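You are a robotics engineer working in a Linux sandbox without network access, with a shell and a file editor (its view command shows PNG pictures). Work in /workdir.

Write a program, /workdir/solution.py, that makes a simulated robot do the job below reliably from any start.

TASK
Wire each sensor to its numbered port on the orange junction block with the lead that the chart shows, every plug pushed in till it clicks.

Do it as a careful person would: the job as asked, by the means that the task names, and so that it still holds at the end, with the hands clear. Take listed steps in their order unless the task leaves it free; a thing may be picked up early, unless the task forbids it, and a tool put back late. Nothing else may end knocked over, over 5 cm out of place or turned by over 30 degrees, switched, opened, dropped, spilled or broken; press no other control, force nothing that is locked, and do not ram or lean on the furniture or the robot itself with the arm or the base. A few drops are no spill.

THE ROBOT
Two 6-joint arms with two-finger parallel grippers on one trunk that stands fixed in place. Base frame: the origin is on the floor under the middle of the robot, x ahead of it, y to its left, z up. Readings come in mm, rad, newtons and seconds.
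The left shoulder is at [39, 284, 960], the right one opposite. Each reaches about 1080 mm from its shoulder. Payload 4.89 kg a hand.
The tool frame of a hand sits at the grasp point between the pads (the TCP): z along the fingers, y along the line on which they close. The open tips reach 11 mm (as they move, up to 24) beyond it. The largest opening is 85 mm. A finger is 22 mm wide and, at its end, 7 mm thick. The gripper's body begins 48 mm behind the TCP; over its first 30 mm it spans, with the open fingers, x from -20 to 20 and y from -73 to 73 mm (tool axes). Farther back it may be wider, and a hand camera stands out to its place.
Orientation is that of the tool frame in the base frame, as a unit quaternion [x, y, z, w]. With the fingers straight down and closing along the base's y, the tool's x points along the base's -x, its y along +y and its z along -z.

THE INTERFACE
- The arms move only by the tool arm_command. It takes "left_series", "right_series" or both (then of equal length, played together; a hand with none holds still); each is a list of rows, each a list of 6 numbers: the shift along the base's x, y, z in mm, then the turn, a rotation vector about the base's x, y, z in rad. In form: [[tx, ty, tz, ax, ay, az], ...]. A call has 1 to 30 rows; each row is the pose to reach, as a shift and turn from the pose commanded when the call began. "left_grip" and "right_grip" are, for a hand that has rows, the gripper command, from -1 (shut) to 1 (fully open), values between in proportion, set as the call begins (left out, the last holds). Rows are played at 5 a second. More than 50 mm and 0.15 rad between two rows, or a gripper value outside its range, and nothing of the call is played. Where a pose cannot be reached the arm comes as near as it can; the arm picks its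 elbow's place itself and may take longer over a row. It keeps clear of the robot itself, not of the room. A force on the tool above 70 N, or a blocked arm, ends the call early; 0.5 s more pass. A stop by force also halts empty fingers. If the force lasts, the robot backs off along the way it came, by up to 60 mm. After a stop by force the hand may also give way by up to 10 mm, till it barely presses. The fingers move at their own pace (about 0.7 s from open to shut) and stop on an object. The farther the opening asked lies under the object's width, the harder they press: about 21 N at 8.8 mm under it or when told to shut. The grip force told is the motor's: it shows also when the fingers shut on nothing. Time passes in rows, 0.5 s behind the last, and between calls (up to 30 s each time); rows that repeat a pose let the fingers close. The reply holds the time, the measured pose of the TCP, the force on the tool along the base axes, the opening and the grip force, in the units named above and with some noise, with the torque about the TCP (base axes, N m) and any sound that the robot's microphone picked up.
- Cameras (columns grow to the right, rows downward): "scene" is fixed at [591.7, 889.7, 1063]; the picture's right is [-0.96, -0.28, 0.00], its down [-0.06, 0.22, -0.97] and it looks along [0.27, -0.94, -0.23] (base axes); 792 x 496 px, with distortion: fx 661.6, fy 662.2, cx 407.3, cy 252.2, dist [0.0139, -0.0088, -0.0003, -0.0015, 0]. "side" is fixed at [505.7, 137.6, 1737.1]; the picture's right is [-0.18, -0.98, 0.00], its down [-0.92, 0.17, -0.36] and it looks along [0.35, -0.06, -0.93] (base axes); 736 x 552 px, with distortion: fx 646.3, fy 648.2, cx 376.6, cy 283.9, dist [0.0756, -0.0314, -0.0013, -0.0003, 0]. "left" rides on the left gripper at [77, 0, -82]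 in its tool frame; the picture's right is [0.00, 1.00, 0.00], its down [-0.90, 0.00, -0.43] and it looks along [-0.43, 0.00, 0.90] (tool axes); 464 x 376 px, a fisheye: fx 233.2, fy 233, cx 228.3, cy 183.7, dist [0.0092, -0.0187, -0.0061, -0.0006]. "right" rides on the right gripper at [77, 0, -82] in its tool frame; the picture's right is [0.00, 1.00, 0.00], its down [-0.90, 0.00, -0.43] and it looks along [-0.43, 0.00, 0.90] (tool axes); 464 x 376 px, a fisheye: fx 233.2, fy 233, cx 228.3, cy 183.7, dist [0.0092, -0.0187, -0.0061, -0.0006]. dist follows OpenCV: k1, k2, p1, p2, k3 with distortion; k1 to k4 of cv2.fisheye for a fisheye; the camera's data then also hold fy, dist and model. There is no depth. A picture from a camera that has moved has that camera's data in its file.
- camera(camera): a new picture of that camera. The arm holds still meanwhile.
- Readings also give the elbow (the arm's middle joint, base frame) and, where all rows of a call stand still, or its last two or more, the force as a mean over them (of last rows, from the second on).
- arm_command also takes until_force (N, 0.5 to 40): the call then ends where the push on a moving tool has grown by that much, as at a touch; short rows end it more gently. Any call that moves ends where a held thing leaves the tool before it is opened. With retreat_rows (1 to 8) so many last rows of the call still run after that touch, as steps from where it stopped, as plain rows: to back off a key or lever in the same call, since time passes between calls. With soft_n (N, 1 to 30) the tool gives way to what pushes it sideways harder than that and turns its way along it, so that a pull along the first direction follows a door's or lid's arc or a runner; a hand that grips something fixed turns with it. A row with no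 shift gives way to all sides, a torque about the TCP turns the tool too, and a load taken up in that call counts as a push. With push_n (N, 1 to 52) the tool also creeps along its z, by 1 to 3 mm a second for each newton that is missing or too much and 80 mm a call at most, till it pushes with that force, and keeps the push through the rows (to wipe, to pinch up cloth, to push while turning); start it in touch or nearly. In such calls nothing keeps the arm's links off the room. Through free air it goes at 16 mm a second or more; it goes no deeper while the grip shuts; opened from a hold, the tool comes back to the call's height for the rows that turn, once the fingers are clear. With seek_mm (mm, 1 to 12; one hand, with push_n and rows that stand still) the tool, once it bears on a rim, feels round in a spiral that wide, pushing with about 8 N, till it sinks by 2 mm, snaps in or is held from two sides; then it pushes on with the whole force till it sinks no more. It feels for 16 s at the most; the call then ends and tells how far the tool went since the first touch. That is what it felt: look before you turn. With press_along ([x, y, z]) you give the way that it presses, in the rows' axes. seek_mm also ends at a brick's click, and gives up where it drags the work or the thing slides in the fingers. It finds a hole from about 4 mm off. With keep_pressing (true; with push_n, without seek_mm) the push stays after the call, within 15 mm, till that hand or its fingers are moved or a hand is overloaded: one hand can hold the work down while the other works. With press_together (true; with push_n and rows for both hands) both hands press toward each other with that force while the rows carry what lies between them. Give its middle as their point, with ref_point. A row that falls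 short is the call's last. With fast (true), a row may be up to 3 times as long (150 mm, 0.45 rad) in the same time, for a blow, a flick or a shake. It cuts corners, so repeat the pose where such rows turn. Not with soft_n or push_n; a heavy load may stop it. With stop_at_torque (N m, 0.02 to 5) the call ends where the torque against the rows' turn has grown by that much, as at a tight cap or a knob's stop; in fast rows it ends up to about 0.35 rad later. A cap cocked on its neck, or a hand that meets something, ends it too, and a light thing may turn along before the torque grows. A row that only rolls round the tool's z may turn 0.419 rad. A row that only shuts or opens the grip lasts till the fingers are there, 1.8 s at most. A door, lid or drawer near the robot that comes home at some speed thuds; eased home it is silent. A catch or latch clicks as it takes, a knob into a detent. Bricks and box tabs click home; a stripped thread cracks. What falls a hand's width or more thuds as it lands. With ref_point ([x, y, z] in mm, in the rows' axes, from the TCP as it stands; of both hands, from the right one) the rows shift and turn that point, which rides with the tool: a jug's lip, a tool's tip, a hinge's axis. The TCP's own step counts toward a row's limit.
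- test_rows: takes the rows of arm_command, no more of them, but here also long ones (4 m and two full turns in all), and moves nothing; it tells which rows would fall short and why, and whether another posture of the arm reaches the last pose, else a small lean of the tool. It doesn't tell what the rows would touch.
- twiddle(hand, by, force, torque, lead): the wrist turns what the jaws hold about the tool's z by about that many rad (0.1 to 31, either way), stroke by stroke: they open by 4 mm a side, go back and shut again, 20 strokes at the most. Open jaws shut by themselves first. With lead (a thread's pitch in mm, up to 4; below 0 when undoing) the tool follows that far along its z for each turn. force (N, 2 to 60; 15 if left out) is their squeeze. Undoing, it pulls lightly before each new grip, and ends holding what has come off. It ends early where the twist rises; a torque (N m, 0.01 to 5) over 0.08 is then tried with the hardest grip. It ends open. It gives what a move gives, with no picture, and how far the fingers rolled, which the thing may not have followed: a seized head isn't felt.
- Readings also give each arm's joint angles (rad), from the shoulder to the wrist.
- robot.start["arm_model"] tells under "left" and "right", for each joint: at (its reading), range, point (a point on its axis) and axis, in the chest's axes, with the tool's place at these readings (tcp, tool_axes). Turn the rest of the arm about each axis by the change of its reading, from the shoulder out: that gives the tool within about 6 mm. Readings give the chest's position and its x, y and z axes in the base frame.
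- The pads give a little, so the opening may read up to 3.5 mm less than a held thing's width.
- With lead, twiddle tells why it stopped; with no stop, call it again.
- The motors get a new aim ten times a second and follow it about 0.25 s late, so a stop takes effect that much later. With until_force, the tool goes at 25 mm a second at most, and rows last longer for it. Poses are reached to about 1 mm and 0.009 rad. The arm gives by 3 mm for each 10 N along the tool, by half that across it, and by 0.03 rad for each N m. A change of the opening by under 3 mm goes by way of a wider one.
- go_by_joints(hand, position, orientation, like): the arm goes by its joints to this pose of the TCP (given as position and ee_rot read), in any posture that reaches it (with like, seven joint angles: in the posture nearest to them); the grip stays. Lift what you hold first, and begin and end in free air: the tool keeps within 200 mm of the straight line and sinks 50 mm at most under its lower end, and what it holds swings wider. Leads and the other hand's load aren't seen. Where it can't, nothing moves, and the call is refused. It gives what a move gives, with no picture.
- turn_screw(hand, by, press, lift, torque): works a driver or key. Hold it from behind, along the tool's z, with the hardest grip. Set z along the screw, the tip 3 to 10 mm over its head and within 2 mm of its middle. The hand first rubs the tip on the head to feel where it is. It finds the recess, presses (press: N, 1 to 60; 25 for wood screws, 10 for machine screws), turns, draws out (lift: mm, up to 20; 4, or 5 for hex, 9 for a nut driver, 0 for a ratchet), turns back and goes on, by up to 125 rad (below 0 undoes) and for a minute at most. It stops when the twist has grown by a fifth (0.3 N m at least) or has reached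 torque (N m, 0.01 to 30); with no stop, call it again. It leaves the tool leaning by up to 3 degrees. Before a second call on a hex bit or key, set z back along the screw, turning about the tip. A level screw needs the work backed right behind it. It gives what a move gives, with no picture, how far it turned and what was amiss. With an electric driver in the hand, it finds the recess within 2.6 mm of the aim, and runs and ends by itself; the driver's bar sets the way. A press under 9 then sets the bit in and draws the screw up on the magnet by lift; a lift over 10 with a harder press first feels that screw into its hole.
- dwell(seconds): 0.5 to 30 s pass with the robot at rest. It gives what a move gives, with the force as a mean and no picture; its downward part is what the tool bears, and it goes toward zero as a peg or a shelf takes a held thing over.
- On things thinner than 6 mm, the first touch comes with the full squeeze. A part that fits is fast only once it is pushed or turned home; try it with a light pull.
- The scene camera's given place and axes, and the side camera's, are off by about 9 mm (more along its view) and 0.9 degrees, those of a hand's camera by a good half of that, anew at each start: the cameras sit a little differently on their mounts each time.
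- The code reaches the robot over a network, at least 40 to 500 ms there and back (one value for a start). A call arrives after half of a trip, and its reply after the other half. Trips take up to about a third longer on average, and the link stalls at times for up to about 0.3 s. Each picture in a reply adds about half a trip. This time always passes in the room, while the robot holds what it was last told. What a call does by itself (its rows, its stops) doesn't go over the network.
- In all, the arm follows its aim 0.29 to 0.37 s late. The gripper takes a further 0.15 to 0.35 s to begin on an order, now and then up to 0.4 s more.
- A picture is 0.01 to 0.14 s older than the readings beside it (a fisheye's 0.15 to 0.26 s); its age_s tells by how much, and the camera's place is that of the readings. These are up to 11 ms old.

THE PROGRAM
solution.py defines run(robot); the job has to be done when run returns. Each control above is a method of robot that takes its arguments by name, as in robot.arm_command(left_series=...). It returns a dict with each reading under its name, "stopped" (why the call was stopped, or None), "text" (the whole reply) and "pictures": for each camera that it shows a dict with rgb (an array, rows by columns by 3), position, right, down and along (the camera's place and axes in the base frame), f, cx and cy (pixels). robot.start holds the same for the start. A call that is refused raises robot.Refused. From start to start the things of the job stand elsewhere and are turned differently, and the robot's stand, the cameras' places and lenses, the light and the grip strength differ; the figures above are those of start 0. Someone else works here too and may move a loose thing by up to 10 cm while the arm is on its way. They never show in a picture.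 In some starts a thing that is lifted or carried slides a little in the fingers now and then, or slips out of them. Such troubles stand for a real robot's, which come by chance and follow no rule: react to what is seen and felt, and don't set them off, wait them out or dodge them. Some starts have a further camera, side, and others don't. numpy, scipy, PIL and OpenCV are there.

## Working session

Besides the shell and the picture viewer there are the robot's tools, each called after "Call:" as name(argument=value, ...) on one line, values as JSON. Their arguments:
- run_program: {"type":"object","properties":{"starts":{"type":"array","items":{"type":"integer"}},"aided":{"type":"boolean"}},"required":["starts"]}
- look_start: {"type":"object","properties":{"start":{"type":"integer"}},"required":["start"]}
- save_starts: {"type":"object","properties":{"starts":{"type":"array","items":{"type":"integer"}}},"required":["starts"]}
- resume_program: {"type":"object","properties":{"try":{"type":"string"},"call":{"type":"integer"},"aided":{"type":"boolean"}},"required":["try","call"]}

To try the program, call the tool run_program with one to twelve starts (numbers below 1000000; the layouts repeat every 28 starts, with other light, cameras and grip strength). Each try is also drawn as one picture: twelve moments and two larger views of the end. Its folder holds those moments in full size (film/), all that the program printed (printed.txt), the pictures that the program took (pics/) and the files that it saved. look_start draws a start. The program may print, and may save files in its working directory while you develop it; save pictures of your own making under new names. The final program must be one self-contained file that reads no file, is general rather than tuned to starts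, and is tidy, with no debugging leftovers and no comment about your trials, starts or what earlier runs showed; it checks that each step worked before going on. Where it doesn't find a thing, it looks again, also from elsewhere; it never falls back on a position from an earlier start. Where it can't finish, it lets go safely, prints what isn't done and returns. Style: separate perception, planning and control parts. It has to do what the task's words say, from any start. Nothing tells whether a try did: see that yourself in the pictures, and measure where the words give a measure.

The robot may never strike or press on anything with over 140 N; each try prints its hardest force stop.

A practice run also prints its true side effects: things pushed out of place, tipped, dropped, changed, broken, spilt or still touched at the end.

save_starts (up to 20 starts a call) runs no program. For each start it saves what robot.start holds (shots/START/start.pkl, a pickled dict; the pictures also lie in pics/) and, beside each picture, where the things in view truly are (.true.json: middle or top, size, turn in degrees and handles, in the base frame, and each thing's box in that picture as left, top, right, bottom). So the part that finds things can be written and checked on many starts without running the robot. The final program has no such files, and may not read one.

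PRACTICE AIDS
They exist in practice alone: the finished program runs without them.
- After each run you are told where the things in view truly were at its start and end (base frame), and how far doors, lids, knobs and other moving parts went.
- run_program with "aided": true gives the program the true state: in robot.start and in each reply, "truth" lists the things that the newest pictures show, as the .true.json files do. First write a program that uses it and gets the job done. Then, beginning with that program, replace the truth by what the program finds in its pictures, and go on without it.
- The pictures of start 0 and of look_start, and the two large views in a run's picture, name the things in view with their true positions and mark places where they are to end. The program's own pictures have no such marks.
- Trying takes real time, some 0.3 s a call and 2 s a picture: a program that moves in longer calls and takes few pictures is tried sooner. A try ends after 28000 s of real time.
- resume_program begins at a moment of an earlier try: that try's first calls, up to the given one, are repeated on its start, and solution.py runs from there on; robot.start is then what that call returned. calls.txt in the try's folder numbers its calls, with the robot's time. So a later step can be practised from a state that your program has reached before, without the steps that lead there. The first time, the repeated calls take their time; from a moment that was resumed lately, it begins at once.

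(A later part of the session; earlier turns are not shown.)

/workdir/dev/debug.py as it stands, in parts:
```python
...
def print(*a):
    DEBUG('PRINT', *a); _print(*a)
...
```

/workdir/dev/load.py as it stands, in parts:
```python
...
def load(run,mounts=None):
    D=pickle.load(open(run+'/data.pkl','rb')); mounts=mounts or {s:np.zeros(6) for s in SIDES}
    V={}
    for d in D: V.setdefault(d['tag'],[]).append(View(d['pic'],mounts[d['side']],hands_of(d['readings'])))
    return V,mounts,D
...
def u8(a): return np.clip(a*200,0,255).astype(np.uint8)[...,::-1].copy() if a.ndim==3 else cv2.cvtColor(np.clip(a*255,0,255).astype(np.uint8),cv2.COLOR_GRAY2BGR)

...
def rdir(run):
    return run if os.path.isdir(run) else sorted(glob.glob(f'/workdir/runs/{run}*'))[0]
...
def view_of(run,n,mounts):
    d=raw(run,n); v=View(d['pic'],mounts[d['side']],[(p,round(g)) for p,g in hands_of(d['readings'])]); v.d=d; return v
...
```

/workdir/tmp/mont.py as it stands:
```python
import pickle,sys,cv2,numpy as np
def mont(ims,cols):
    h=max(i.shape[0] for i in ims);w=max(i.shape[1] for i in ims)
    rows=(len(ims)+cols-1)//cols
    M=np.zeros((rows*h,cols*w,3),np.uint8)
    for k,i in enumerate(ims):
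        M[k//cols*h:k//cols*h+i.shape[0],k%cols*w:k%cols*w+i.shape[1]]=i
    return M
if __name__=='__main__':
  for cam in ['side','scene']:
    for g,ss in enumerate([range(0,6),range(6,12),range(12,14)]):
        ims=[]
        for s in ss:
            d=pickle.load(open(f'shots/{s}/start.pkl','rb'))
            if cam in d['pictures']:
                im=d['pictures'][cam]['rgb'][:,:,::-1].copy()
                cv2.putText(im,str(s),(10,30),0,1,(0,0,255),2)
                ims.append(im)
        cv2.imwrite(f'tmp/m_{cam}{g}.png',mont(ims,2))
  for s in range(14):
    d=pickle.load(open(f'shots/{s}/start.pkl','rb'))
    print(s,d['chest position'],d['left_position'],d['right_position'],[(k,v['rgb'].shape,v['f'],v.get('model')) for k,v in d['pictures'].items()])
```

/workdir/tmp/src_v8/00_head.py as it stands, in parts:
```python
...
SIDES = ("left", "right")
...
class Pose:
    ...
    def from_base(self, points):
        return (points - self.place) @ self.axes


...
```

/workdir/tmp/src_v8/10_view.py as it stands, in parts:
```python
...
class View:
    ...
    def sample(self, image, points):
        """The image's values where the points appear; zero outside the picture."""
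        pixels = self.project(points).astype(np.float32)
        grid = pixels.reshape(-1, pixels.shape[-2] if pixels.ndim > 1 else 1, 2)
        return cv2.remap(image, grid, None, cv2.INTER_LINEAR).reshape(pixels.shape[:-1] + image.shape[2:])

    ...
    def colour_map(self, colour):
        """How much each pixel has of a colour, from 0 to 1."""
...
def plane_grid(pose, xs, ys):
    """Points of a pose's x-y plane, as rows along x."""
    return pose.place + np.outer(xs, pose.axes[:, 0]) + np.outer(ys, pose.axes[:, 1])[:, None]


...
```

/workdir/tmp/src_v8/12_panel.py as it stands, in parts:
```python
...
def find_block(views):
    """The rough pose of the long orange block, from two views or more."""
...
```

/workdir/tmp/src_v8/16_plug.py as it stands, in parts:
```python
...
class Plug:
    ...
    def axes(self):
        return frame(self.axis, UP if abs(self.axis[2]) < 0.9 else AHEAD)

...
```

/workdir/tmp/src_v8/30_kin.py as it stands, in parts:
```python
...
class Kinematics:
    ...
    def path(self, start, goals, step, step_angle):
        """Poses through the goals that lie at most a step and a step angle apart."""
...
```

```bash
cd /workdir && cat src/50_arm.py src/52_job.py
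```

```text
# ======================================================================================
# Control
# ======================================================================================

class Arms:
    """Moves both arms and keeps their latest readings."""

    ROWS_PER_CALL = 20
    GIVE = 0.45

    def __init__(self, robot):
        self.robot = robot
        self.readings = dict(robot.start)
        self.kinematics = {side: Kinematics(side, robot.start) for side in SIDES}
        self.sounds = []
        self.tugged = False

    def pose(self, side):
        return Pose(np.array(self.readings[f"{side}_position"], float),
                    Rotation.from_quat(self.readings[f"{side}_ee_rot"]).as_matrix())

    def gap(self, side):
        return self.readings[f"{side}_finger_gap"]

    def holds(self, side):
        return 1.5 < self.gap(side) < RELEASE_OPENING - 4 and self.readings[f"{side}_gripper_force"] > 8

    def force(self, side):
        return np.array(self.readings.get(f"{side}_mean force", self.readings[f"{side}_wrist_force"]), float)

    def picture(self, side):
        return self.robot.camera(camera=side)["pictures"][side]

    def play(self, paths, openings=None, **options):
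        """Play one call of poses for one hand or both. Returns why it stopped early, or None."""
        for side, path in paths.items():
            now = self.pose(side)
            options[f"{side}_series"] = [
                [*(pose.place - now.place).tolist(), *turn_between(now.axes, pose.axes).tolist()] for pose in path]
        for side, opening in (openings or {}).items():
            options[f"{side}_grip"] = min(1.0, 2.0 * opening / FULL_OPENING - 1.0)
        try:
            self.readings = self.robot.arm_command(**options)
        except self.robot.Refused as refusal:
            return f"it was refused ({refusal})"
        if self.readings.get("heard"):
            self.sounds.append(str(self.readings["heard"]))
            self.tugged |= "pop" in self.sounds[-1]
        return self.readings["stopped"]

    def move(self, goals, openings=None, step=40.0, step_angle=0.125, **options):
        """Take each named hand through its list of poses and let it settle. Returns why it stopped, or None."""
        paths = {side: self.kinematics[side].path(self.pose(side), poses, step, step_angle)
                 for side, poses in goals.items()}
        length = max(map(len, paths.values())) + 1
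        paths = {side: path + path[-1:] * (length - len(path)) for side, path in paths.items()}
        for first in range(0, length, self.ROWS_PER_CALL):
            part = {side: path[first:first + self.ROWS_PER_CALL] for side, path in paths.items()}
            stopped = self.play(part, openings if first == 0 else None, **options)
            if stopped:
                return stopped
            if any(np.linalg.norm(self.force(side)) > options.get("until_force", np.inf) + 1.5 for side in part):
                return "the force grew"
            if any(np.linalg.norm(self.pose(side).place - path[-1].place) > 8.0
                   or np.linalg.norm(turn_between(self.pose(side).axes, path[-1].axes)) > 0.022
                   for side, path in part.items()):
                return "the arm fell short"
        return None

    def ease(self, side, poses, step=2.5, tug=2.2):
        """Move so slowly that a tug stops the hand before it pulls a plug out. Returns why it stopped, or None."""
        loaded = self.holds(side)
        stopped = self.move({side: poses}, step=step, step_angle=step / 110, until_force=tug)
        if stopped and self.holds(side) == loaded:
            DEBUG("TUG", stopped[:20], self.force(side), self.pose(side).place)  # DEV
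            self.tugged = True
            self.give_way(side)
        return stopped

    def give_way(self, side):
        """Follow what pulls or pushes a hand till that is slack."""
        for _ in range(5):
            if np.linalg.norm(self.force(side)) > 2.0:
                self.move({side: [self.pose(side).shifted(7 * unit(self.force(side)))]}, step=2.5, until_force=3)

    def heard(self, *words):
        return any(word in sound for word in words for sound in self.sounds)

    def relax(self, side):
        """Take back the push that a hand still exerts downward."""
        push = self.force(side)[2]
        if push > 3:
            self.play({side: [self.pose(side).shifted(self.GIVE * push * UP)] * 2})

    def grip(self, side, opening):
        """Open or close the fingers. A jolt halts them, so the order may have to be given again."""
        for rise in (0.0, 1.0, 1.0):
            if not self.play({side: [self.pose(side).shifted(rise * UP)] * 3}, {side: opening}):
                return


# The cameras' spread, depth and height from the panel's middle, and the hands' lean.
# From the first two places no cable can reach the hands.
SURVEY_PLACES = ((150, -70, 395, 0.2), (180, -300, 300, 0.3), (100, -130, 280, 0.22), (250, -20, 235, 0.3),
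                 (120, 30, 225, 0.15), (380, -60, 260, 0.1))

# Turns about the tool's x and y, each with an opening, that tip a cable off the camera, a pad or a knuckle.
FREEING_TRIES = (((0.0, -0.8), 24.0), ((0.0, 0.0), 85.0), ((1.0, 0.0), 24.0), ((-1.0, 0.0), 24.0), ((0.0, 1.0), 24.0),
                 ((0.0, -1.4), 24.0), ((0.7, -0.9), 50.0), ((-0.7, -0.9), 12.0))


class Job:
    """Carries the wiring out step by step."""

    def __init__(self, robot):
        self.arms = Arms(robot)
        self.mounts = {side: np.zeros(6) for side in SIDES}
        self.bench = None
        self.views = []
        self.efforts = defaultdict(Effort)

    # ---- Looking ----

    def go(self, poses, openings=None):
        """Take empty hands to poses, over the cables that are known."""
        arms, ways = self.arms, {side: [pose] for side, pose in poses.items()}
        if self.bench:
            ways = {side: clear_way([arms.pose(side), *way], self.bench, arms.kinematics[side])
                    for side, way in ways.items()}
        stopped = arms.move(ways, openings)
        if stopped:
            raise Trouble(f"a move ended early: {stopped}")

    def view(self, side):
        hands = [(self.arms.pose(each), round(self.arms.gap(each))) for each in SIDES]
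        return View(self.arms.picture(side), self.mounts[side], hands)

    def look(self, poses):
        self.go(poses, dict.fromkeys(poses, FULL_OPENING))
        return [self.view(side) for side in poses]

    def study_panel(self, attempt):
        """Find the block, then measure its ports and the sensors from several sides."""
        ahead, aside, height = ((620, 0, 1130), (560, 90, 1190), (660, -90, 1160), (500, 0, 1230))[attempt]
        views = self.look({side: camera_pose(np.array([ahead, aside + 150 * OUTWARD[side], height]), AHEAD, 0.1)
                           for side in SIDES})
        block = find_block(views)

        def look_at_block(spread, swing, slant, distance):
            return self.look({side: aimed_pose(block.place - OUTWARD[side] * spread * block.axes[:, 0],
                                               turn(OUTWARD[side] * swing * UP) @ block.axes[:, 1],
                                               slant + 0.05 * attempt, distance + 10 * attempt) for side in SIDES})

        views += look_at_block(120, 0.0, 0.15, 260)
        ports = find_ports(views, block)
        block = row_pose(ports)
        for place in ((160, -0.8, 0.55, 190), (170, 0.0, 0.65, 175), (150, 1.3, -0.2, 185)):
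            views += look_at_block(*place)
        for mount in self.mounts.values():
            mount[:] = 0.0
        return measure_panel(views, list(self.mounts.values()), ports)

    def study_chart(self, panel, attempt):
        aside, distance = ((150, 390), (260, 420), (0, 420), (-180, 440), (120, 480))[attempt]
        return read_chart(self.look({
            side: aimed_pose(panel.block.to_base(np.array([aside - 100 * OUTWARD[side], 370, 110])),
                             panel.away, 1.15, distance) for side in SIDES}), panel)

    def study(self):
        panel = first_success(self.study_panel, 4)
        chart = first_success(lambda attempt: self.study_chart(panel, attempt), 5)
        self.bench = Bench(panel, chart)

    def survey(self):
        """Check the seated plugs, find the loose ones and trace the cables. While a plug is missing, look further."""
        bench, self.views = self.bench, []
        for count, place in enumerate(SURVEY_PLACES, 1):
            self.views += self.look(survey_poses(bench.panel, *place))
            if count == 2:
                bench.loose = []
                bench.trace_cables(self.views)
            if count < 4:
                continue
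            if count == 4:
                bench.check_seats(self.views, self.arms.tugged)
                self.arms.tugged = False
            wanted = {wire.colour: len(bench.open_sockets(wire)) for wire in bench.chart.wires}
            bench.loose = [plug for colour, number in wanted.items() if number
                           for plug in find_plugs(self.views, colour, bench)[:number]
                           if plug.likeness > SURE or not self.efforts[colour].failures]
            if sum(plug.likeness > SURE for plug in bench.loose) == sum(wanted.values()):
                break
        bench.trace_cables(self.views)
        DEBUG_SURVEY(self)  # DEV

    # ---- Taking a plug ----

    def follow(self, side, plug):
        """Look closely at a loose plug and bring its place up to date. Returns whether it had moved."""
        def likeness(candidate):
            return plug_likeness(close, plug_maps(close, plug.colour), candidate.middle[None], candidate.axis[None],
                                 shown_weights(close, candidate))[0]

        bench, close = self.bench, self.view(side)
        seen = fit_plug([*self.views, close], plug, bench.plug_height)
        others = [other for other in find_plugs([close], plug.colour, bench)
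                  if np.linalg.norm(other.middle - plug.middle) < 30 and other.axis @ plug.axis > 0.5]
        moved = bool(others) and likeness(others[0]) > likeness(seen) + 0.12
        seen = others[0] if moved else seen
        DEBUG_PLUG(self, f"close {likeness(seen):.2f}" + " MOVED" * int(moved), seen)  # DEV
        if likeness(seen) < 0.33:
            raise Trouble(f"the {plug.colour} plug is not where it was")
        self.views = [close] if moved else [*self.views, close]
        plug.middle, plug.axis = seen.middle, seen.axis
        return moved

    def approach(self, step):
        """Bring the open fingers just above a plug or cable. Returns the grip for where it lies now."""
        arms, bench, grip, side = self.arms, self.bench, step.grip, step.grip.side
        arm, loose = {side: arms.kinematics[side]}, grip.plug in bench.loose
        self.go({side: rising_pose(arms.pose(side), bench.panel),
                 other_side(side): parking_pose(other_side(side), bench.panel)})
        self.go({side: Pose(rising_pose(grip.way[0], bench.panel).place, grip.way[0].axes)},
                {side: 45.0 if loose else grip.opening})
        arms.move({side: [grip.way[0].shifted(75 * UP)]}, step=20)
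        for height in (25, 20):
            if loose and (self.follow(side, step.plug) or grip is step.grip):
                grip = best_grip(step.plug, FOR_PLUGGING if step.action == PLUG_IN else FOR_LIFTING, bench, arm, 9.5)
            if grip is None:
                raise Trouble(f"there is no room to take the {step.plug.colour} plug")
            arms.move({side: [grip.way[0].shifted(height * UP)]}, {side: grip.opening}, step=10, until_force=6)
        DEBUG_GRIP(self, grip)  # DEV
        return grip

    def take(self, grip):
        """Close the fingers on a plug or its cable. Returns the plug in the tool frame."""
        arms, side, goal = self.arms, grip.side, grip.way[-1]
        for pose in grip.way:
            if arms.move({side: [pose]}, step=4, until_force=4):
                arms.move({side: [pose]}, step=2, until_force=4)
            DEBUG("landed", arms.pose(side).place - pose.place, arms.force(side))  # DEV
            if arms.pose(side).place[2] - pose.place[2] > 3.0:
                raise Trouble(f"the fingers met something beside the {grip.plug.colour} plug")
        arms.grip(side, 0.0)
        DEBUG("gap", arms.gap(side), arms.readings[side + "_gripper_force"], arms.force(side))  # DEV
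        if not arms.holds(side) or abs(arms.gap(side) - 2 * radius_at(grip.from_tip)) > 2.8:
            raise Trouble(f"the fingers stopped {arms.gap(side):.1f} mm apart at the {grip.plug.colour} lead")
        held = grip.held.to_base(goal).from_base(arms.pose(side))
        arms.relax(side)
        return Plug(held.colour, held.middle * [1, 0, 1], unit(held.axis * [1, 0, 1]))

    def carry(self, side, way):
        """Follow a way with a lead in the hand. Where something holds it up, go back a little and try higher."""
        arms = self.arms
        for _ in range(3):
            start = arms.pose(side)
            stopped = arms.ease(side, way, step=3.5)
            if not arms.holds(side):
                raise Slip(f"the lead has slipped out of the {side} hand")
            if not stopped:
                return
            way = [start, *way]
            passed = np.argmin([np.linalg.norm(pose.place - arms.pose(side).place) for pose in way])
            way = way[max(0, passed - 2):]
            arms.move({side: way[:1]}, step=10)
            way = [*(pose.shifted(35 * UP) for pose in way), way[-1]]
        raise Trouble(f"the {side} hand was held up")

    def lay_down(self, grip, held, socket):
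        """Put the held plug on a free spot of the table or, failing that, back where it was taken."""
        arms, bench, side, tried = self.arms, self.bench, grip.side, self.efforts[held.colour].spots
        goal = laying_pose(held, grip, arms.pose(side), socket, bench, arms.kinematics, tried)
        try:
            if goal is None:
                raise Trouble(f"there is no free spot for the {held.colour} plug")
            tried.append(held.to_base(goal).middle)
            DEBUG_PLUG(self, "lay", held.to_base(goal))  # DEV
            self.carry(side, laying_way(held, grip, arms.pose(side), goal, bench, arms.kinematics[side]))
        except Trouble:
            if arms.holds(side):
                arms.ease(side, returning_way(held, grip, arms.pose(side), bench, arms.kinematics[side]))
            raise
        arms.move({side: [goal]}, step=4, until_force=3)

    # ---- Plugging in ----

    def inspect(self, side, held):
        """See how the plug lies in the fingers now."""
        arms, watcher = self.arms, other_side(side)
        pose = watching_pose(watcher, held.to_base(arms.pose(side)).middle, self.bench, arms.kinematics[watcher])
        above = Pose(rising_pose(pose, self.bench.panel).place, pose.axes)
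        self.go({watcher: above}, {watcher: 40.0})
        arms.ease(watcher, [pose], step=5.0)
        seen = fit_held_plug(self.view(side), self.view(watcher), arms.pose(side), held)
        DEBUG_HELD(self, side, held, seen)  # DEV
        if arms.ease(watcher, [above], step=3.5):
            self.withdraw(watcher, 0.0)
        self.go({watcher: parking_pose(watcher, self.bench.panel)})
        if seen.likeness < 0.34 or abs(seen.axis[1]) > 0.2:
            raise Trouble(f"the {held.colour} plug sits badly in the fingers")
        return seen

    def push(self, side, force, rows=12, **options):
        """Press straight down. Returns whether that made a click."""
        self.arms.play({side: [self.arms.pose(side)] * rows}, push_n=force, press_along=[0, 0, -1], **options)
        return self.arms.heard("snap", "click")

    def press_home(self, side, held, socket, heading, sweep):
        """Lower the plug into its socket and push till it clicks. Returns whether it did.

        With a sweep the pin comes in from that side, which pushes a cable off the socket."""
        arms = self.arms

        def lower(height, aside=0.0, **options):
            arms.move({side: [plugging_pose(held, socket + height * UP + aside, heading)]}, **options)

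        def depth():
            return socket[2] - held.to_base(arms.pose(side)).tip[2]

        arms.sounds.clear()
        lower(25, sweep, step=12)
        lower(3, sweep, step=4, until_force=5)
        DEBUG("low", held.to_base(arms.pose(side)).tip - socket, arms.force(side))  # DEV
        if depth() < -9:
            return False
        lower(2.5, step=3, until_force=5)
        lower(-6, step=2, until_force=4)
        DEBUG("touch", held.to_base(arms.pose(side)).tip - socket, arms.force(side))  # DEV
        if depth() < -3.5 or not arms.holds(side):
            return False
        clicked = self.push(side, 14)
        DEBUG("push", depth(), arms.force(side), arms.sounds)  # DEV
        if not clicked and depth() < 3 and arms.holds(side):
            clicked = self.push(side, 20, rows=3, seek_mm=5)
            DEBUG("seek", arms.readings.get(f"the {side} tool went since the first touch"), depth(), arms.sounds)  # DEV
        for force in (21, 29):
            if not clicked and 2 < depth() < 14 and arms.holds(side):
                clicked = self.push(side, force, rows=8)
                DEBUG("push", force, depth(), arms.force(side), arms.sounds)  # DEV
        return clicked

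    def plug_in(self, grip, held, socket):
        """Take the held plug to its socket and click it in. If that fails, lay it down again."""
        arms, bench, side = self.arms, self.bench, grip.side
        arm, seat = arms.kinematics[side], seated_plug(held.colour, socket)

        def heading_for(hold):
            heading = plugging_heading(hold, seat, bench, arm)
            if heading is None:
                raise Trouble(f"the {hold.colour} plug cannot be put in as it is held")
            return heading

        try:
            if np.linalg.norm(level(held.to_base(arms.pose(side)).tip - socket)) > PLUG_RADIUS:
                self.carry(side, carrying_way(held, grip, arms.pose(side), socket, heading_for(held), bench, arm))
            for sweep in (0.0, -16.0, 16.0):
                held = self.inspect(side, held)
                heading = heading_for(held)
                if self.press_home(side, held, socket, heading, sweep * bench.panel.away):
                    bench.seated.append(seat)
                    return
                arms.relax(side)
                self.carry(side, [plugging_pose(held, socket + 60 * UP, heading)])
            raise Trouble(f"the {held.colour} plug did not click")
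        except Trouble:
            if arms.holds(side):
                self.lay_down(grip, held, socket)
            raise

    def reseat(self, grip, held, socket):
        """Draw a doubtful plug out and plug it in anew, since only the click tells that it is home."""
        arms, bench, side = self.arms, self.bench, grip.side
        stopped = arms.move({side: [arms.pose(side).shifted(1.6 * PIN_END * UP)]}, step=1.2, until_force=22)
        arms.tugged = False
        DEBUG("pull", stopped, arms.pose(side).place - grip.way[-1].place, arms.force(side))  # DEV
        if stopped or not arms.holds(side):
            raise Trouble(f"the {held.colour} plug does not come out")
        bench.seated.remove(grip.plug)
        bench.doubtful.remove(grip.plug)
        arms.ease(side, [arms.pose(side).shifted(35 * UP)])
        self.plug_in(grip, held, socket)

    # ---- Letting go ----

    def withdraw(self, side, back):
        """Draw a hand back along itself and up out of the cables. If one clings to it, tip it off in several ways."""
        arms, panel = self.arms, self.bench.panel
        pose = arms.pose(side).shifted(-back * arms.pose(side).axes[:, 2])
        if not arms.ease(side, [pose, rising_pose(pose, panel)]):
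            return
        for tilt, opening in FREEING_TRIES:
            DEBUG_LOOK(self)  # DEV
            slack, *rise = freeing_way(arms.pose(side), tilt, panel)
            arms.ease(side, [slack], step=2.0, tug=4.0)
            arms.grip(side, opening)
            if not arms.ease(side, [Pose(level(arms.pose(side).place) + each.place * UP, each.axes) for each in rise],
                             step=1.8, tug=2.8):
                return
        raise Trouble(f"a cable clings to the {side} hand")

    def shed(self, side):
        """Tip a hand to all sides over the table, so that a loose lead that hangs on it slides off."""
        panel = self.bench.panel
        poses = survey_poses(panel, 200, -30, 300, 0.0)
        self.go({side: poses[side], other_side(side): parking_pose(other_side(side), panel)})
        for tilt, opening in FREEING_TRIES:
            self.go({side: tipped_pose(poses[side], tilt, panel)}, {side: opening})

    def let_go(self, side, back=30.0):
        self.arms.relax(side)
        self.arms.grip(side, max(RELEASE_OPENING, self.arms.gap(side)))
        self.withdraw(side, back)

    # ---- The whole job ----

    def do(self, step):
        arms, bench, side, effort = self.arms, self.bench, step.grip.side, self.efforts[step.plug.colour]
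        effort.steps += step.action != RESEAT
        try:
            grip = self.approach(step)
            held = self.take(grip)
            bench.loose = [plug for plug in bench.loose if plug is not step.plug]
            if step.action == PLUG_IN:
                self.plug_in(grip, held, step.socket)
                effort.steps, effort.spots = 0, []
            elif step.action == RESEAT:
                self.reseat(grip, held, step.socket)
            elif step.action == LAY_DOWN:
                if step.plug not in bench.seated and is_fenced(step.plug, step.plug.middle, bench):
                    self.carry(side, drawing_way(held, grip, arms.pose(side), bench, arms.kinematics[side]))
                self.lay_down(grip, held, step.socket)
            else:
                arms.ease(side, flipping_way(step.plug, grip.from_tip, held, arms.pose(side), bench))
            effort.failures = 0
        except Trouble as trouble:
            print(f"Trying again: {trouble}.")
            effort.failures += not isinstance(trouble, Slip)
        self.let_go(side, 100.0 if step.action == FLIP else 30.0)

    def wire_all(self):
        """Look and act in turn, till nothing is left that can be done."""
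        step, missing = None, 0
        for _ in range(MOST_STEPS):
            try:
                self.survey()
                if step and self.bench.missing > missing:
                    DEBUG("NOTE", "SHED")  # DEV
                    self.shed(step.grip.side)
                    self.survey()
                step, missing = next_step(self.bench, self.arms.kinematics, self.efforts), self.bench.missing
                if step is None:
                    return
                DEBUG_STEP(self, step)  # DEV
                self.do(step)
            except Trouble as trouble:
                print(f"Going on: {trouble}.")

    def stand_back(self):
        """Leave both hands open and clear of the work."""
        for side in SIDES:
            self.let_go(side, 0.0)

    def unfinished(self):
        """The colours of the leads that are not known to be home at both ends."""
        return [wire.colour for wire in self.bench.chart.wires
                if self.bench.open_sockets(wire) or any(plug.colour == wire.colour for plug in self.bench.doubtful)]


def other_side(side):
    return SIDES[side == "left"]


def first_success(action, attempts):
    """The result of the first numbered attempt at an action that meets no trouble."""
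    for attempt in range(attempts - 1):
        try:
            return action(attempt)
        except Trouble as trouble:
            print(f"Looking again: {trouble}.")
    return action(attempts - 1)


def run(robot):
    job = Job(robot)
    DEBUG_START(job)  # DEV
    try:
        job.study()
        job.wire_all()
        job.stand_back()
    except Trouble as trouble:
        print(f"Giving up: {trouble}.")
    DEBUG_END(job)  # DEV
    if job.bench is None:
        print("No sensor is wired.")
    elif job.unfinished():
        print(f"These leads are not wired: {', '.join(job.unfinished())}.")
    else:
        print("Every sensor is wired.")
```

```bash
cd /workdir && cat dev/load.py dev/debug.py; ls runs/028_start71 | head -20; head -30 runs/028_start71/printed.txt | cut -c1-200
```

```text
import glob,pickle,sys,json,time
sys.path.insert(0,'/workdir/tmp'); sys.path.insert(0,'/workdir/dev')
def DEBUG(*a): print(*[np.round(x,2) if isinstance(x,(float,np.ndarray,np.floating)) else x for x in a])
for _f in sorted(glob.glob(__import__('os').environ.get('SRC','/workdir/src')+'/*.py')): exec(compile(open(_f).read(),_f,'exec'))
from mont import mont
np.set_printoptions(precision=2,suppress=True,linewidth=200)
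def hands_of(r): return [(Pose(np.array(r[s+'_position']),Rotation.from_quat(r[s+'_ee_rot']).as_matrix()),r[s+'_finger_gap']) for s in SIDES]
def load(run,mounts=None):
    D=pickle.load(open(run+'/data.pkl','rb')); mounts=mounts or {s:np.zeros(6) for s in SIDES}
    V={}
    for d in D: V.setdefault(d['tag'],[]).append(View(d['pic'],mounts[d['side']],hands_of(d['readings'])))
    return V,mounts,D
RUNS=sorted(glob.glob('/workdir/runs/00[56]_start*'),key=lambda r:int(r.split('start')[-1]))
def u8(a): return np.clip(a*200,0,255).astype(np.uint8)[...,::-1].copy() if a.ndim==3 else cv2.cvtColor(np.clip(a*255,0,255).astype(np.uint8),cv2.COLOR_GRAY2BGR)

import os
def rdir(run):
    return run if os.path.isdir(run) else sorted(glob.glob(f'/workdir/runs/{run}*'))[0]
def pic_path(run,n):
    run=rdir(run)
    vs=sorted(int(os.path.basename(f)[1:-4]) for f in glob.glob(run+'/v*.pkl'))
    ps=sorted((f for f in glob.glob(run+'/pics/*.png') if not os.path.basename(f).startswith('000') and ('left' in os.path.basename(f) or 'right' in os.path.basename(f))),key=lambda f:int(os.path.basename(f).split('_')[0]))
    return ps[len(ps)-len(vs)+vs.index(n)]
def raw(run,n):
    d=pickle.load(open(f'{rdir(run)}/v{n:03d}.pkl','rb')); d['pic']['rgb']=cv2.imread(pic_path(run,n))[...,::-1]; return d
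def view_of(run,n,mounts):
    d=raw(run,n); v=View(d['pic'],mounts[d['side']],[(p,round(g)) for p,g in hands_of(d['readings'])]); v.d=d; return v
def bench_of(run,n):
    run=rdir(run)
    n=max(k for k in (int(os.path.basename(f)[1:-4]) for f in glob.glob(run+'/s[0-9]*.pkl')) if k<=n)
    S=pickle.load(open(f'{run}/s{n:03d}.pkl','rb')); b,ports,sens,caps=S['panel']
    B=Bench(Panel(Pose(*b),ports,[],sens,caps),Chart(Box(Pose(*S['board']),CHART_HALF_SIZE),[Wire(*w) for w in S['wires']]),[Plug(*p) for p in S['seated']],[Plug(*p) for p in S['loose']])
    return B,[view_of(run,k,S['mounts']) for k in S['pics']],S
def true_plugs(T):
    out = []
    for t in T or []:
        if 'plug' in t['name']:
            col = t['name'].split()[0]; c = np.array(t['centre']); a = None
            for L in T:
                if L['name'] == col + ' lead':
                    cs = np.array(L['corners']); d = np.abs(np.linalg.norm(cs - c, axis=1) - 27.5)
                    if d.min() < 1.5: a = unit(c - cs[np.argmin(d)])
            out.append((col, c, a, t))
    return out
def cached(run,n):
    run=rdir(run); S=pickle.load(open(f'{run}/s{n:03d}.pkl','rb')); C=pickle.load(open(f'{run}/c{n:03d}.pkl','rb')); b,ports,sens,caps=S['panel']
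    B=Bench(Panel(Pose(*b),ports,[],sens,caps),Chart(Box(Pose(*S['board']),CHART_HALF_SIZE),[Wire(*w) for w in S['wires']]),[Plug(*p) for p in S['seated']],[Plug(*p) for p in S['loose']])
    for p,c in zip(B.plugs,C['cables']): p.cable=c
    return B,S,C['truth']
def all_cached(*prefixes):
    return [(os.path.basename(os.path.dirname(f)),int(os.path.basename(f)[1:-4])) for a in prefixes for f in sorted(glob.glob(f'/workdir/runs/{a}*/c[0-9]*.pkl'),key=lambda f:(os.path.dirname(f),int(os.path.basename(f)[1:-4])))]


# ---- development aids ----
import pickle, time as _time
_S = dict(n=0, truth=None, calls=0, job=None, t0=_time.time())
_print = print
def DEBUG(*a):
    j = _S['job']
    with open('log.txt', 'a') as f:
        _print(f"[{_S['calls']} {j.arms.readings['clock'] if j else 0:.0f}s]", *[np.round(x, 2) if isinstance(x, (float, np.ndarray, np.floating)) else x for x in a], file=f)
def print(*a):
    DEBUG('PRINT', *a); _print(*a)
class _Spy:
    def __init__(s, robot, job): s._r = robot; s._j = job
    def __getattr__(s, k):
        v = getattr(s._r, k)
        if k in ('start', 'Refused'): return v
        def f(**kw):
            _S['calls'] += 1
            r = v(**kw)
            if k == 'camera':
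                _S['truth'] = r.get('truth'); pic = dict(r['pictures'][kw['camera']]); pic.pop('rgb')
                pickle.dump(dict(side=kw['camera'], pic=pic, truth=r.get('truth'), readings={a: b for a, b in s._j.arms.readings.items() if a not in ('pictures', 'truth', 'text')}), open(f"v{_S['calls']:03d}.pkl", 'wb'))
                _S.setdefault('pics', []).append(_S['calls']); _S.setdefault('truths', []).append(r.get('truth') or [])
            elif r.get('heard'): DEBUG('heard', r['heard'])
            return r
        return f
def true_plugs(T):
    out = []
    for t in T or []:
        if 'plug' in t['name']:
            col = t['name'].split()[0]; c = np.array(t['centre']); a = None
            for L in T:
                if L['name'] == col + ' lead':
                    cs = np.array(L['corners']); d = np.abs(np.linalg.norm(cs - c, axis=1) - 27.5)
                    if d.min() < 1.5: a = unit(c - cs[np.argmin(d)])
            out.append((col, c, a, t))
    return out
def _err(plug, T=None):
    T = [t for t in true_plugs(T or _S['truth']) if t[0] == plug.colour]
    if not T: return ''
    _, c, a, t = min(T, key=lambda t: np.linalg.norm(t[1] - plug.middle))
    return f"err {(plug.middle - c).round(1)} tilt {np.degrees(angle_between(plug.axis, -UP)):.0f}/{t['tilt']}" + (f" ang {np.degrees(angle_between(a, plug.axis)):.0f}" if a is not None else '')
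def _where(job, p):
    l = job.bench.panel.block.from_base(p.middle)
    return f"{p.colour[:3]}({l[0]:.0f},{l[1]:.0f},{l[2] + 33:.0f};{np.degrees(np.arctan2(p.axis[1], p.axis[0])):.0f}){p.likeness:.2f}"
def DEBUG_START(job):
    _S['job'] = job; job.arms.robot = _Spy(job.arms.robot, job)
def DEBUG_SURVEY(job):
    T = sum(_S['truths'][-len(job.views):], []); o = []
    for p in job.bench.loose:
        d = [np.linalg.norm(t[1] - p.middle) for t in true_plugs(T) if t[0] == p.colour]
        o.append(_where(job, p) + (f'!{min(d):.0f}' if d and min(d) > 3 else ''))
    DEBUG('survey', len(job.views), *o)
    b = job.bench; pl = lambda L: [(p.colour, p.middle, p.axis, p.likeness) for p in L]; P = b.panel
    pickle.dump(dict(mounts=job.mounts, pics=_S['pics'][-len(job.views):], seated=pl(b.seated), loose=pl(b.loose),
        panel=((P.block.place, P.block.axes), P.ports, P.sensors, P.caps), board=(b.chart.board.pose.place, b.chart.board.pose.axes),
        wires=[(w.colour, w.sockets) for w in b.chart.wires], efforts={k: (v.steps, v.failures) for k, v in job.efforts.items()}), open(f"s{_S['calls']:03d}.pkl", 'wb'))
def DEBUG_PLUG(job, tag, p): DEBUG(tag, _where(job, p), _err(p))
def _grip(g): return f"cost {g.cost:.1f} at {g.from_tip:.0f} open {g.opening:.0f} pitch {np.degrees(angle_between(g.held.axis, UP)):.0f} yaw {np.degrees(angle_between(g.held.to_base(g.way[-1]).axis, g.plug.axis)):.0f} roll {np.degrees(g.way[-1].axes[2, 1]):.0f}" + ' NUDGE' * (len(g.way) == 3)
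def DEBUG_STEP(job, s):
    DEBUG('STEP', s.grip.side, _where(job, s.plug), s.action.upper(), '' if s.socket is None else int(round(job.bench.panel.block.from_base(s.socket)[0])), _grip(s.grip))
def DEBUG_GRIP(job, g): DEBUG('grip', _grip(g))
def DEBUG_THERE(p, shares):
    if len(shares) < 2 or 0.25 < np.mean(shares) < 0.85: DEBUG('THERE', p.colour, p.middle.round(), np.array(shares))
def DEBUG_HELD(job, side, held, seen):
    P = job.arms.pose(side)
    DEBUG(f"held {seen.likeness:.2f} dtip", P.axes @ (seen.tip - held.tip), f"dang {np.degrees(angle_between(held.axis, seen.axis)):.1f}", 'prior', _err(held.to_base(P)), 'seen', _err(seen.to_base(P)), 'F', job.arms.force(side))
    pickle.dump(dict(mounts=job.mounts, pics=_S['pics'][-2:], side=side, held=(held.colour, held.middle, held.axis)), open(f"h{_S['calls']:03d}.pkl", 'wb'))
def DEBUG_LOOK(job): [job.view(s) for s in SIDES]
def DEBUG_END(job): DEBUG('real', round(_time.time() - _S['t0']), 'cpu', round(_time.process_time()))
calls.txt
film
film.png
h065.pkl
h117.pkl
h211.pkl
h277.pkl
h323.pkl
h377.pkl
h430.pkl
h485.pkl
h539.pkl
h597.pkl
h650.pkl
h705.pkl
log.txt
pics
printed.txt
s042.pkl
s095.pkl
Looking again: the views disagree on the ports.
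Looking again: the views disagree on the ports.
Every sensor is wired.
```

```bash
cd /workdir && ls runs/028_start71/v0[0-3]*.pkl; cat > tmp/t71.py <<'E'
exec(open('/workdir/dev/load.py').read())
run='028_start71'
ns=sorted(int(os.path.basename(f)[1:-4]) for f in glob.glob(rdir(run)+'/v*.pkl'))[:12]
mounts={s:np.zeros(6) for s in SIDES}
ims=[]
for a in range(3):
    views=[view_of(run,n,mounts) for n in ns[4*a:4*a+4]]
    block=find_block(views)
    print('block',block.place,block.axes[:,0])
    grid, rows = plane_grid(block, np.arange(-170.0, 171), np.arange(-70.0, 71)), []
    for view in views:
        orange = view.sample(view.colour_map("orange"), grid) > 0.5
        holes = ndimage.binary_fill_holes(orange) & ~orange
        patches, count = ndimage.label(ndimage.binary_opening(holes, np.ones((14, 14))))
        value = view.sample(view.rgb.min(axis=2), grid)
        print([(block.from_base(grid[patches == i].mean(axis=0))[:2].round().tolist(),int((patches==i).sum()),round(float(np.median(value[patches == i])),2)) for i in range(1,count+1)])
        im=u8(view.sample(view.rgb,grid)); 
        e=(patches>0)&~ndimage.binary_erosion(patches>0); im[e]=(0,255,0)
        ims.append(im[::-1])
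rows=[np.hstack(ims[4*a:4*a+4]) for a in range(3)]
cv2.imwrite('/workdir/tmp/a.png',np.vstack(rows))
E
python3 tmp/t71.py; grep -n "black\|bla(" runs/028_start82/log.txt | head -5; python3 dev/sum.py 028 | grep -v "p[45]5 y[0-9]* ok$" | head -80
```

```text
runs/028_start71/v002.pkl
runs/028_start71/v003.pkl
runs/028_start71/v005.pkl
runs/028_start71/v006.pkl
runs/028_start71/v008.pkl
runs/028_start71/v009.pkl
runs/028_start71/v011.pkl
runs/028_start71/v012.pkl
runs/028_start71/v014.pkl
runs/028_start71/v015.pkl
runs/028_start71/v017.pkl
runs/028_start71/v018.pkl
runs/028_start71/v020.pkl
runs/028_start71/v021.pkl
runs/028_start71/v023.pkl
runs/028_start71/v024.pkl
runs/028_start71/v026.pkl
runs/028_start71/v027.pkl
runs/028_start71/v029.pkl
runs/028_start71/v030.pkl
runs/028_start71/v032.pkl
runs/028_start71/v033.pkl
runs/028_start71/v035.pkl
runs/028_start71/v036.pkl
runs/028_start71/v038.pkl
runs/028_start71/v039.pkl
block [740.42  72.35 792.18] [-0. -1.  0.]
[([98.0, -22.0], 433, 0.85), ([-65.0, -21.0], 429, 0.91), ([-24.0, -21.0], 431, 0.87), ([17.0, -21.0], 396, 0.84), ([57.0, -21.0], 413, 0.8), ([-105.0, -21.0], 411, 0.98)]
[([-53.0, -13.0], 385, 0.85), ([-15.0, -13.0], 387, 0.82), ([24.0, -14.0], 390, 0.81), ([62.0, -13.0], 389, 0.77), ([100.0, -14.0], 389, 0.82), ([-92.0, -13.0], 367, 0.9)]
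[([18.0, -19.0], 435, 0.97), ([60.0, -19.0], 431, 0.93), ([101.0, -19.0], 431, 0.78), ([-105.0, -18.0], 436, 1.07), ([-64.0, -18.0], 436, 1.0), ([-23.0, -18.0], 417, 0.98)]
[([22.0, -12.0], 373, 0.93), ([59.0, -12.0], 357, 0.9), ([97.0, -12.0], 358, 0.81), ([-91.0, -11.0], 371, 0.96), ([-53.0, -11.0], 372, 0.89), ([-16.0, -12.0], 341, 0.9)]
block [737.24  72.52 796.13] [-0. -1.  0.]
[([-63.0, -21.0], 406, 0.86), ([-22.0, -21.0], 409, 0.9), ([18.0, -21.0], 408, 0.9), ([58.0, -21.0], 408, 0.85), ([98.0, -21.0], 390, 0.87), ([-103.0, -21.0], 394, 0.93)]
[([58.0, -15.0], 386, 0.84), ([96.0, -15.0], 386, 0.85), ([-95.0, -14.0], 370, 0.84), ([-56.0, -14.0], 385, 0.83), ([-18.0, -14.0], 356, 0.87), ([20.0, -14.0], 353, 0.85)]
[([97.0, -17.0], 410, 0.76), ([-65.0, -16.0], 429, 0.93), ([-25.0, -16.0], 415, 0.91), ([16.0, -17.0], 415, 0.94), ([57.0, -16.0], 397, 0.9), ([-105.0, -16.0], 414, 1.03)]
[([-52.0, -10.0], 356, 0.83), ([-14.0, -10.0], 371, 0.84), ([23.0, -10.0], 358, 0.89), ([60.0, -10.0], 358, 0.91), ([97.0, -10.0], 357, 0.78), ([-89.0, -10.0], 354, 0.91)]
block [740.42  73.13 792.47] [-0.01 -1.    0.  ]
[([57.0, -22.0], 429, 0.91), ([97.0, -22.0], 428, 0.82), ([-105.0, -21.0], 426, 0.97), ([-64.0, -21.0], 412, 0.95), ([-24.0, -21.0], 412, 0.97), ([16.0, -21.0], 416, 0.95)]
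[([-90.0, -11.0], 353, 0.89), ([-51.0, -11.0], 371, 0.86), ([-12.0, -11.0], 371, 0.9), ([26.0, -11.0], 371, 0.89), ([65.0, -11.0], 373, 0.83), ([104.0, -11.0], 372, 0.8)]
[([-104.0, -20.0], 434, 1.05), ([-64.0, -20.0], 437, 0.95), ([-23.0, -20.0], 436, 0.94), ([18.0, -20.0], 433, 0.93), ([59.0, -20.0], 430, 0.85), ([101.0, -20.0], 430, 0.74)]
[([-91.0, -13.0], 356, 0.92), ([-53.0, -13.0], 357, 0.86), ([-15.0, -13.0], 374, 0.84), ([22.0, -13.0], 358, 0.88), ([60.0, -13.0], 358, 0.88), ([97.0, -13.0], 372, 0.79)]
4:[18 19s] ('grey', 'yellow', 'red', 'black', 'orange') ('purple', 'blue', 'black', 'green', 'yellow') [0.95 0.97 0.97 0.95 0.97] [0.68 0.46 0.69 0.44 0.65] [2 4 0 3 1]
5:[30 32s] survey 8 pur(132,168,0;97)0.71 pur(126,213,0;97)0.67 blu(-8,141,0;98)0.70 blu(-14,186,0;98)0.67 bla(-181,74,0;-114)0.72 bla(-171,110,0;-115)0.69 gre(283,94,0;115)0.73 gre(264,134,0;115)0.72 yel(-125,160,0;-93)0.62 yel(-126,193,0;-80)0.59
17:[90 204s] survey 12 pur(126,213,0;98)0.72 pur(131,168,0;100)0.44 blu(18,183,0;90)0.71 bla(-181,75,0;-114)0.74 bla(-171,110,0;-115)0.70 gre(283,94,0;115)0.69 gre(264,134,0;115)0.66 yel(-124,160,0;-94)0.66 yel(-126,194,0;-80)0.65
29:[142 354s] survey 8 pur(131,168,0;98)0.69 pur(126,213,0;97)0.61 bla(-181,74,0;-114)0.72 bla(-171,110,0;-116)0.67 gre(283,94,0;115)0.66 gre(264,134,0;115)0.64 yel(-125,160,0;-94)0.62 yel(-126,193,0;-80)0.60
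30:[142 354s] STEP left bla(-171,110,0;-116)0.67 PLUG IN 174 cost 0.0 at 33 open 26 pitch 45 yaw 0 roll 0
== 028_start54
135 r blu(240,-0,51;-180)0.00 FLIP  c2.1@247 p89 y0
555 r pur(94,216,0;74)0.72 PLUG -20 c0.7@33 p45 y0 ok real 2463 cpu 136 <614 Every sensor is wired.>
== 028_start55
134 l bla(-175,108,0;-93)0.60 PLUG 175 c1.9@33 p45 y0 nudge ok
351 r gre(171,116,0;123)0.66 LAY -175 c2.9@103 p89 y0 (280,145,0;71)
443 r gre(144,112,0;-95)0.59 PLUG 20 c4.7@38 p64 y0 ok
553 r pur(107,194,0;82)0.65 PLUG -20 c0.0@33 p45 y0 ok real 2434 cpu 140 <612 Every sensor is wired.>
== 028_start71
 <6 Looking again: the views disagree on the p> <12 Looking again: the views disagree on the p>
147 r blu(240,0,50;-180)0.00 FLIP  c1.6@255 p89 y0
187 l bla(-177,99,0;-103)0.72 PLUG 175 c0.3@33 p45 y0 ok TUG224[1,-0,-1] TUG234[-2,-0,-3]
261 r blu(100,0,50;-180)0.00 RESEAT STEP right blu(100,0,50;-180)0.00 RESEAT 100 cost 0.0 at 33 open 24 pitch 45 yaw 0 roll 0 POP270 ok
307 r bla(175,0,50;-180)0.00 RESEAT STEP right bla(175,0,50;-180)0.00 RESEAT 175 cost 0.0 at 33 open 24 pitch 45 yaw 0 roll 0 POP316 ok
353 l bla(-181,70,0;94)0.74 PLUG -101 c3.5@33 p45 y0 moved nudge THUD367 ok
680 r pur(209,239,0;45)0.68 PLUG -20 c0.9@33 p55 y0 ok real 2884 cpu 179 <742 Every sensor is wired.>
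== 028_start73
137 r blu(239,0,50;-180)0.00 FLIP  c2.7@247 p126 y0
396 r gre(204,154,0;90)0.68 PLUG -176 c1.5@33 p45 y0 nudge ok
456 r gre(149,69,0;-99)0.67 LAY 20 c2.9@33 p126 y17 (-40,145,13;-72)
605 r pur(90,197,0;79)0.64 PLUG -20 c0.0@33 p45 y0 ok real 2712 cpu 153 <668 Every sensor is wired.>
== 028_start74
30 r blu(-62,76,0;80)0.74 PLUG 240 c2.6@33 p45 y0 <41 lead has slipped out of the right hand.>
169 r blu(240,-0,51;-180)0.00 FLIP  c2.4@255 p126 y0
481 r gre(130,59,0;-103)0.65 LAY 20 c4.7@25 p106 y0 (140,115,0;-70)
518 r gre(137,114,0;-89)0.67 PLUG 20 c3.1@33 p64 y11 ok
627 r pur(220,237,0;44)0.67 PLUG -20 c1.0@38 p45 y6 ok real 2676 cpu 187 <693 Every sensor is wired.>
== 028_start81
85 r blu(35,133,0;114)0.66 PLUG 100 c2.5@33 p45 y29 ok SHED
173 r blu(240,0,50;-180)0.00 FLIP  c4.5@239 p126 y0 THUD184
334 l bla(-188,122,0;-115)0.48 LAY 175 c3.7@103 p106 y0 (-280,100,0;-90)
492 r gre(247,91,0;81)0.52 LAY -176 c4.6@159 p89 y0 (300,115,0;91)
595 l gre(154,88,0;-90)0.68 LAY 20 c4.3@127 p55 y0 (20,100,0;-90)
700 l bla(-279,104,0;-89)0.44 LAY 175 c4.1@143 p89 y0 (-340,130,0;-90)
795 r bla(-120,122,0;86)0.53 LAY -100 c6.1@135 p55 y17 (20,130,0;70)
836 r bla(18,115,0;80)0.50 PLUG -100 c3.4@33 p64 y0 ok real 3172 cpu 466 <903 Every sensor is wired.>
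== 028_start82
415 r gre(164,113,0;-88)0.62 LAY 20 c4.1@79 p106 y0 (-40,156,28;-54)
455 l gre(-14,142,0;-70)0.65 PLUG 20 c5.5@33 p55 y11 nudge ok
514 r pur(131,168,0;98)0.64 PLUG 304 c2.1@33 p55 y0 ok seek
570 r pur(104,205,0;76)0.65 PLUG -20 c0.0@33 p45 y0 ok real 2397 cpu 161 <629 Every sensor is wired.>
== 028_start83
134 l bla(-176,108,0;-93)0.71 PLUG 175 c1.9@33 p45 y0 nudge ok
351 r gre(158,92,0;126)0.74 LAY -176 c3.4@119 p89 y0 (280,130,0;70)
495 r gre(300,121,0;79)0.68 LAY -176 c2.0@71 p89 y0 (300,145,0;70)
585 l gre(153,117,0;-91)0.66 LAY 20 c6.9@207 p55 y0 (-40,160,0;-90)
623 l gre(-56,140,0;-96)0.68 PLUG 20 c4.4@33 p64 y0 ok real 2715 cpu 212 <683 Every sensor is wired.>
== 028_start99
30 r blu(17,92,0;85)0.69 PLUG 240 c0.0@33 p45 y0 <43 lead has slipped out of the right hand.>
165 r blu(240,0,51;-180)0.00 FLIP  c1.6@255 p89 y0
205 l bla(-177,98,0;-103)0.66 PLUG 175 c0.4@33 p45 y0 ok TUG242[1,-0,-2]
277 r bla(175,-0,51;-180)0.00 RESEAT STEP right bla(175,-0,51;-180)0.00 RESEAT 175 cost 0.0 at 33 open 24 pitch 45 yaw 0 roll 0 POP286 ok TUG308[0,0,-1]
343 r blu(240,0,51;-180)0.00 RESEAT STEP right blu(240,0,51;-180)0.00 RESEAT 240 cost 0.0 at 33 open 24 pitch 45 yaw 0 roll 0 POP352 ok
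389 r bla(175,-0,51;-180)0.00 RESEAT STEP right bla(175,-0,51;-180)0.00 RESEAT 175 cost 0.0 at 33 open 24 pitch 45 yaw 0 roll 0 POP398 ok TUG420[0,0,-2.,] TUG429[-0,-0,-1] TUG436[0,-0,-3]
463 r blu(100,-0,51;-180)0.00 RESEAT STEP right blu(100,-0,51;-180)0.00 RESEAT 100 cost 0.0 at 33 open 24 pitch 45 yaw 0 roll 0 POP472 ok
509 r bla(175,-0,51;-180)0.00 RESEAT STEP right bla(175,-0,51;-180)0.00 RESEAT 175 cost 0.0 at 33 open 24 pitch 45 yaw 0 roll 0 POP518 ok
555 l bla(-186,69,0;93)0.58 PLUG -100 c3.7@33 p45 y0 nudge ok
883 r pur(213,238,0;43)0.58 PLUG -20 c0.5@33 p45 y6 ok real 3383 cpu 219 <945 Every sensor is wired.>
== 028_start102
135 r blu(239,-0,51;-180)0.00 FLIP  c2.4@255 p126 y0
447 l gre(119,57,0;-105)0.60 LAY 20 c8.9@207 p55 y0 (-60,160,0;-70)
597 r pur(222,236,0;44)0.64 PLUG -20 c0.5@33 p45 y6 ok real 2689 cpu 146 <663 Every sensor is wired.>
== 028_start105
135 r blu(239,-0,50;-180)0.00 FLIP  c1.6@255 p89 y0
442 r gre(82,98,0;-114)0.63 LAY 20 c4.5@33 p72 y0 nudge (-60,130,7;-71) TUG457[-1,-3.,-1] TUG460[-0,-2,-2] TUG463[-1,-1,-1] <469 right hand was held up.>
491 r bla(174,-0,50;-180)0.00 RESEAT STEP right bla(174,-0,50;-180)0.00 RESEAT 174 cost 0.0 at 33 open 24 pitch 45 yaw 0 roll 0 POP500 ok
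538 r gre(79,88,0;-116)0.66 LAY 20 c5.9@183 p89 y0 (-60,130,13;-90)
636 r pur(131,117,0;-106)0.70 PLUG 304 c5.7@38 p64 y0 ok
692 r pur(-84,127,0;80)0.50 PLUG -20 c5.2@30 p64 y0 nudge TUG707[-2,0,0] ok
753 r pur(-20,-0,51;-180)0.00 RESEAT STEP right pur(-20,-0,51;-180)0.00 RESEAT -20 cost 0.0 at 33 open 24 pitch 45 yaw 0 roll 0 POP762 ok real 3244 cpu 232 <808 Every sensor is wired.>
== 028_start133
136 r blu(239,-0,50;-180)0.00 FLIP  c1.6@255 p89 y0
443 l gre(81,91,0;-118)0.69 LAY 20 c7.2@215 p72 y0 (-80,130,0;-90)
481 l gre(-76,136,0;-93)0.71 LAY 20 c7.9@223 p40 y0 (-280,160,0;-30)
518 l gre(-205,132,0;-49)0.66 LAY 20 c5.0@151 p55 y0 (-340,70,0;-50)
555 l gre(-272,67,0;-92)0.55 LAY 20 c2.3@71 p89 y0 (40,202,26;-54)
654 r gre(-175,-0,51;-180)0.00 FLIP  c2.2@231 p106 y0 TUG676[1,-0,-0]
711 l gre(-175,-0,51;-180)0.00 FLIP  c1.7@239 p89 y0 TUG727[1,-0,-0] TUG739[-0,-1,-2]
762 l pur(-159,96,5;69)0.68 LAY 304 c4.6@111 p72 y0 (-80,166,-13;-126)
804 r pur(66,106,0;-91)0.66 LAY 304 c5.4@135 p72 y0 (160,130,0;110)
```

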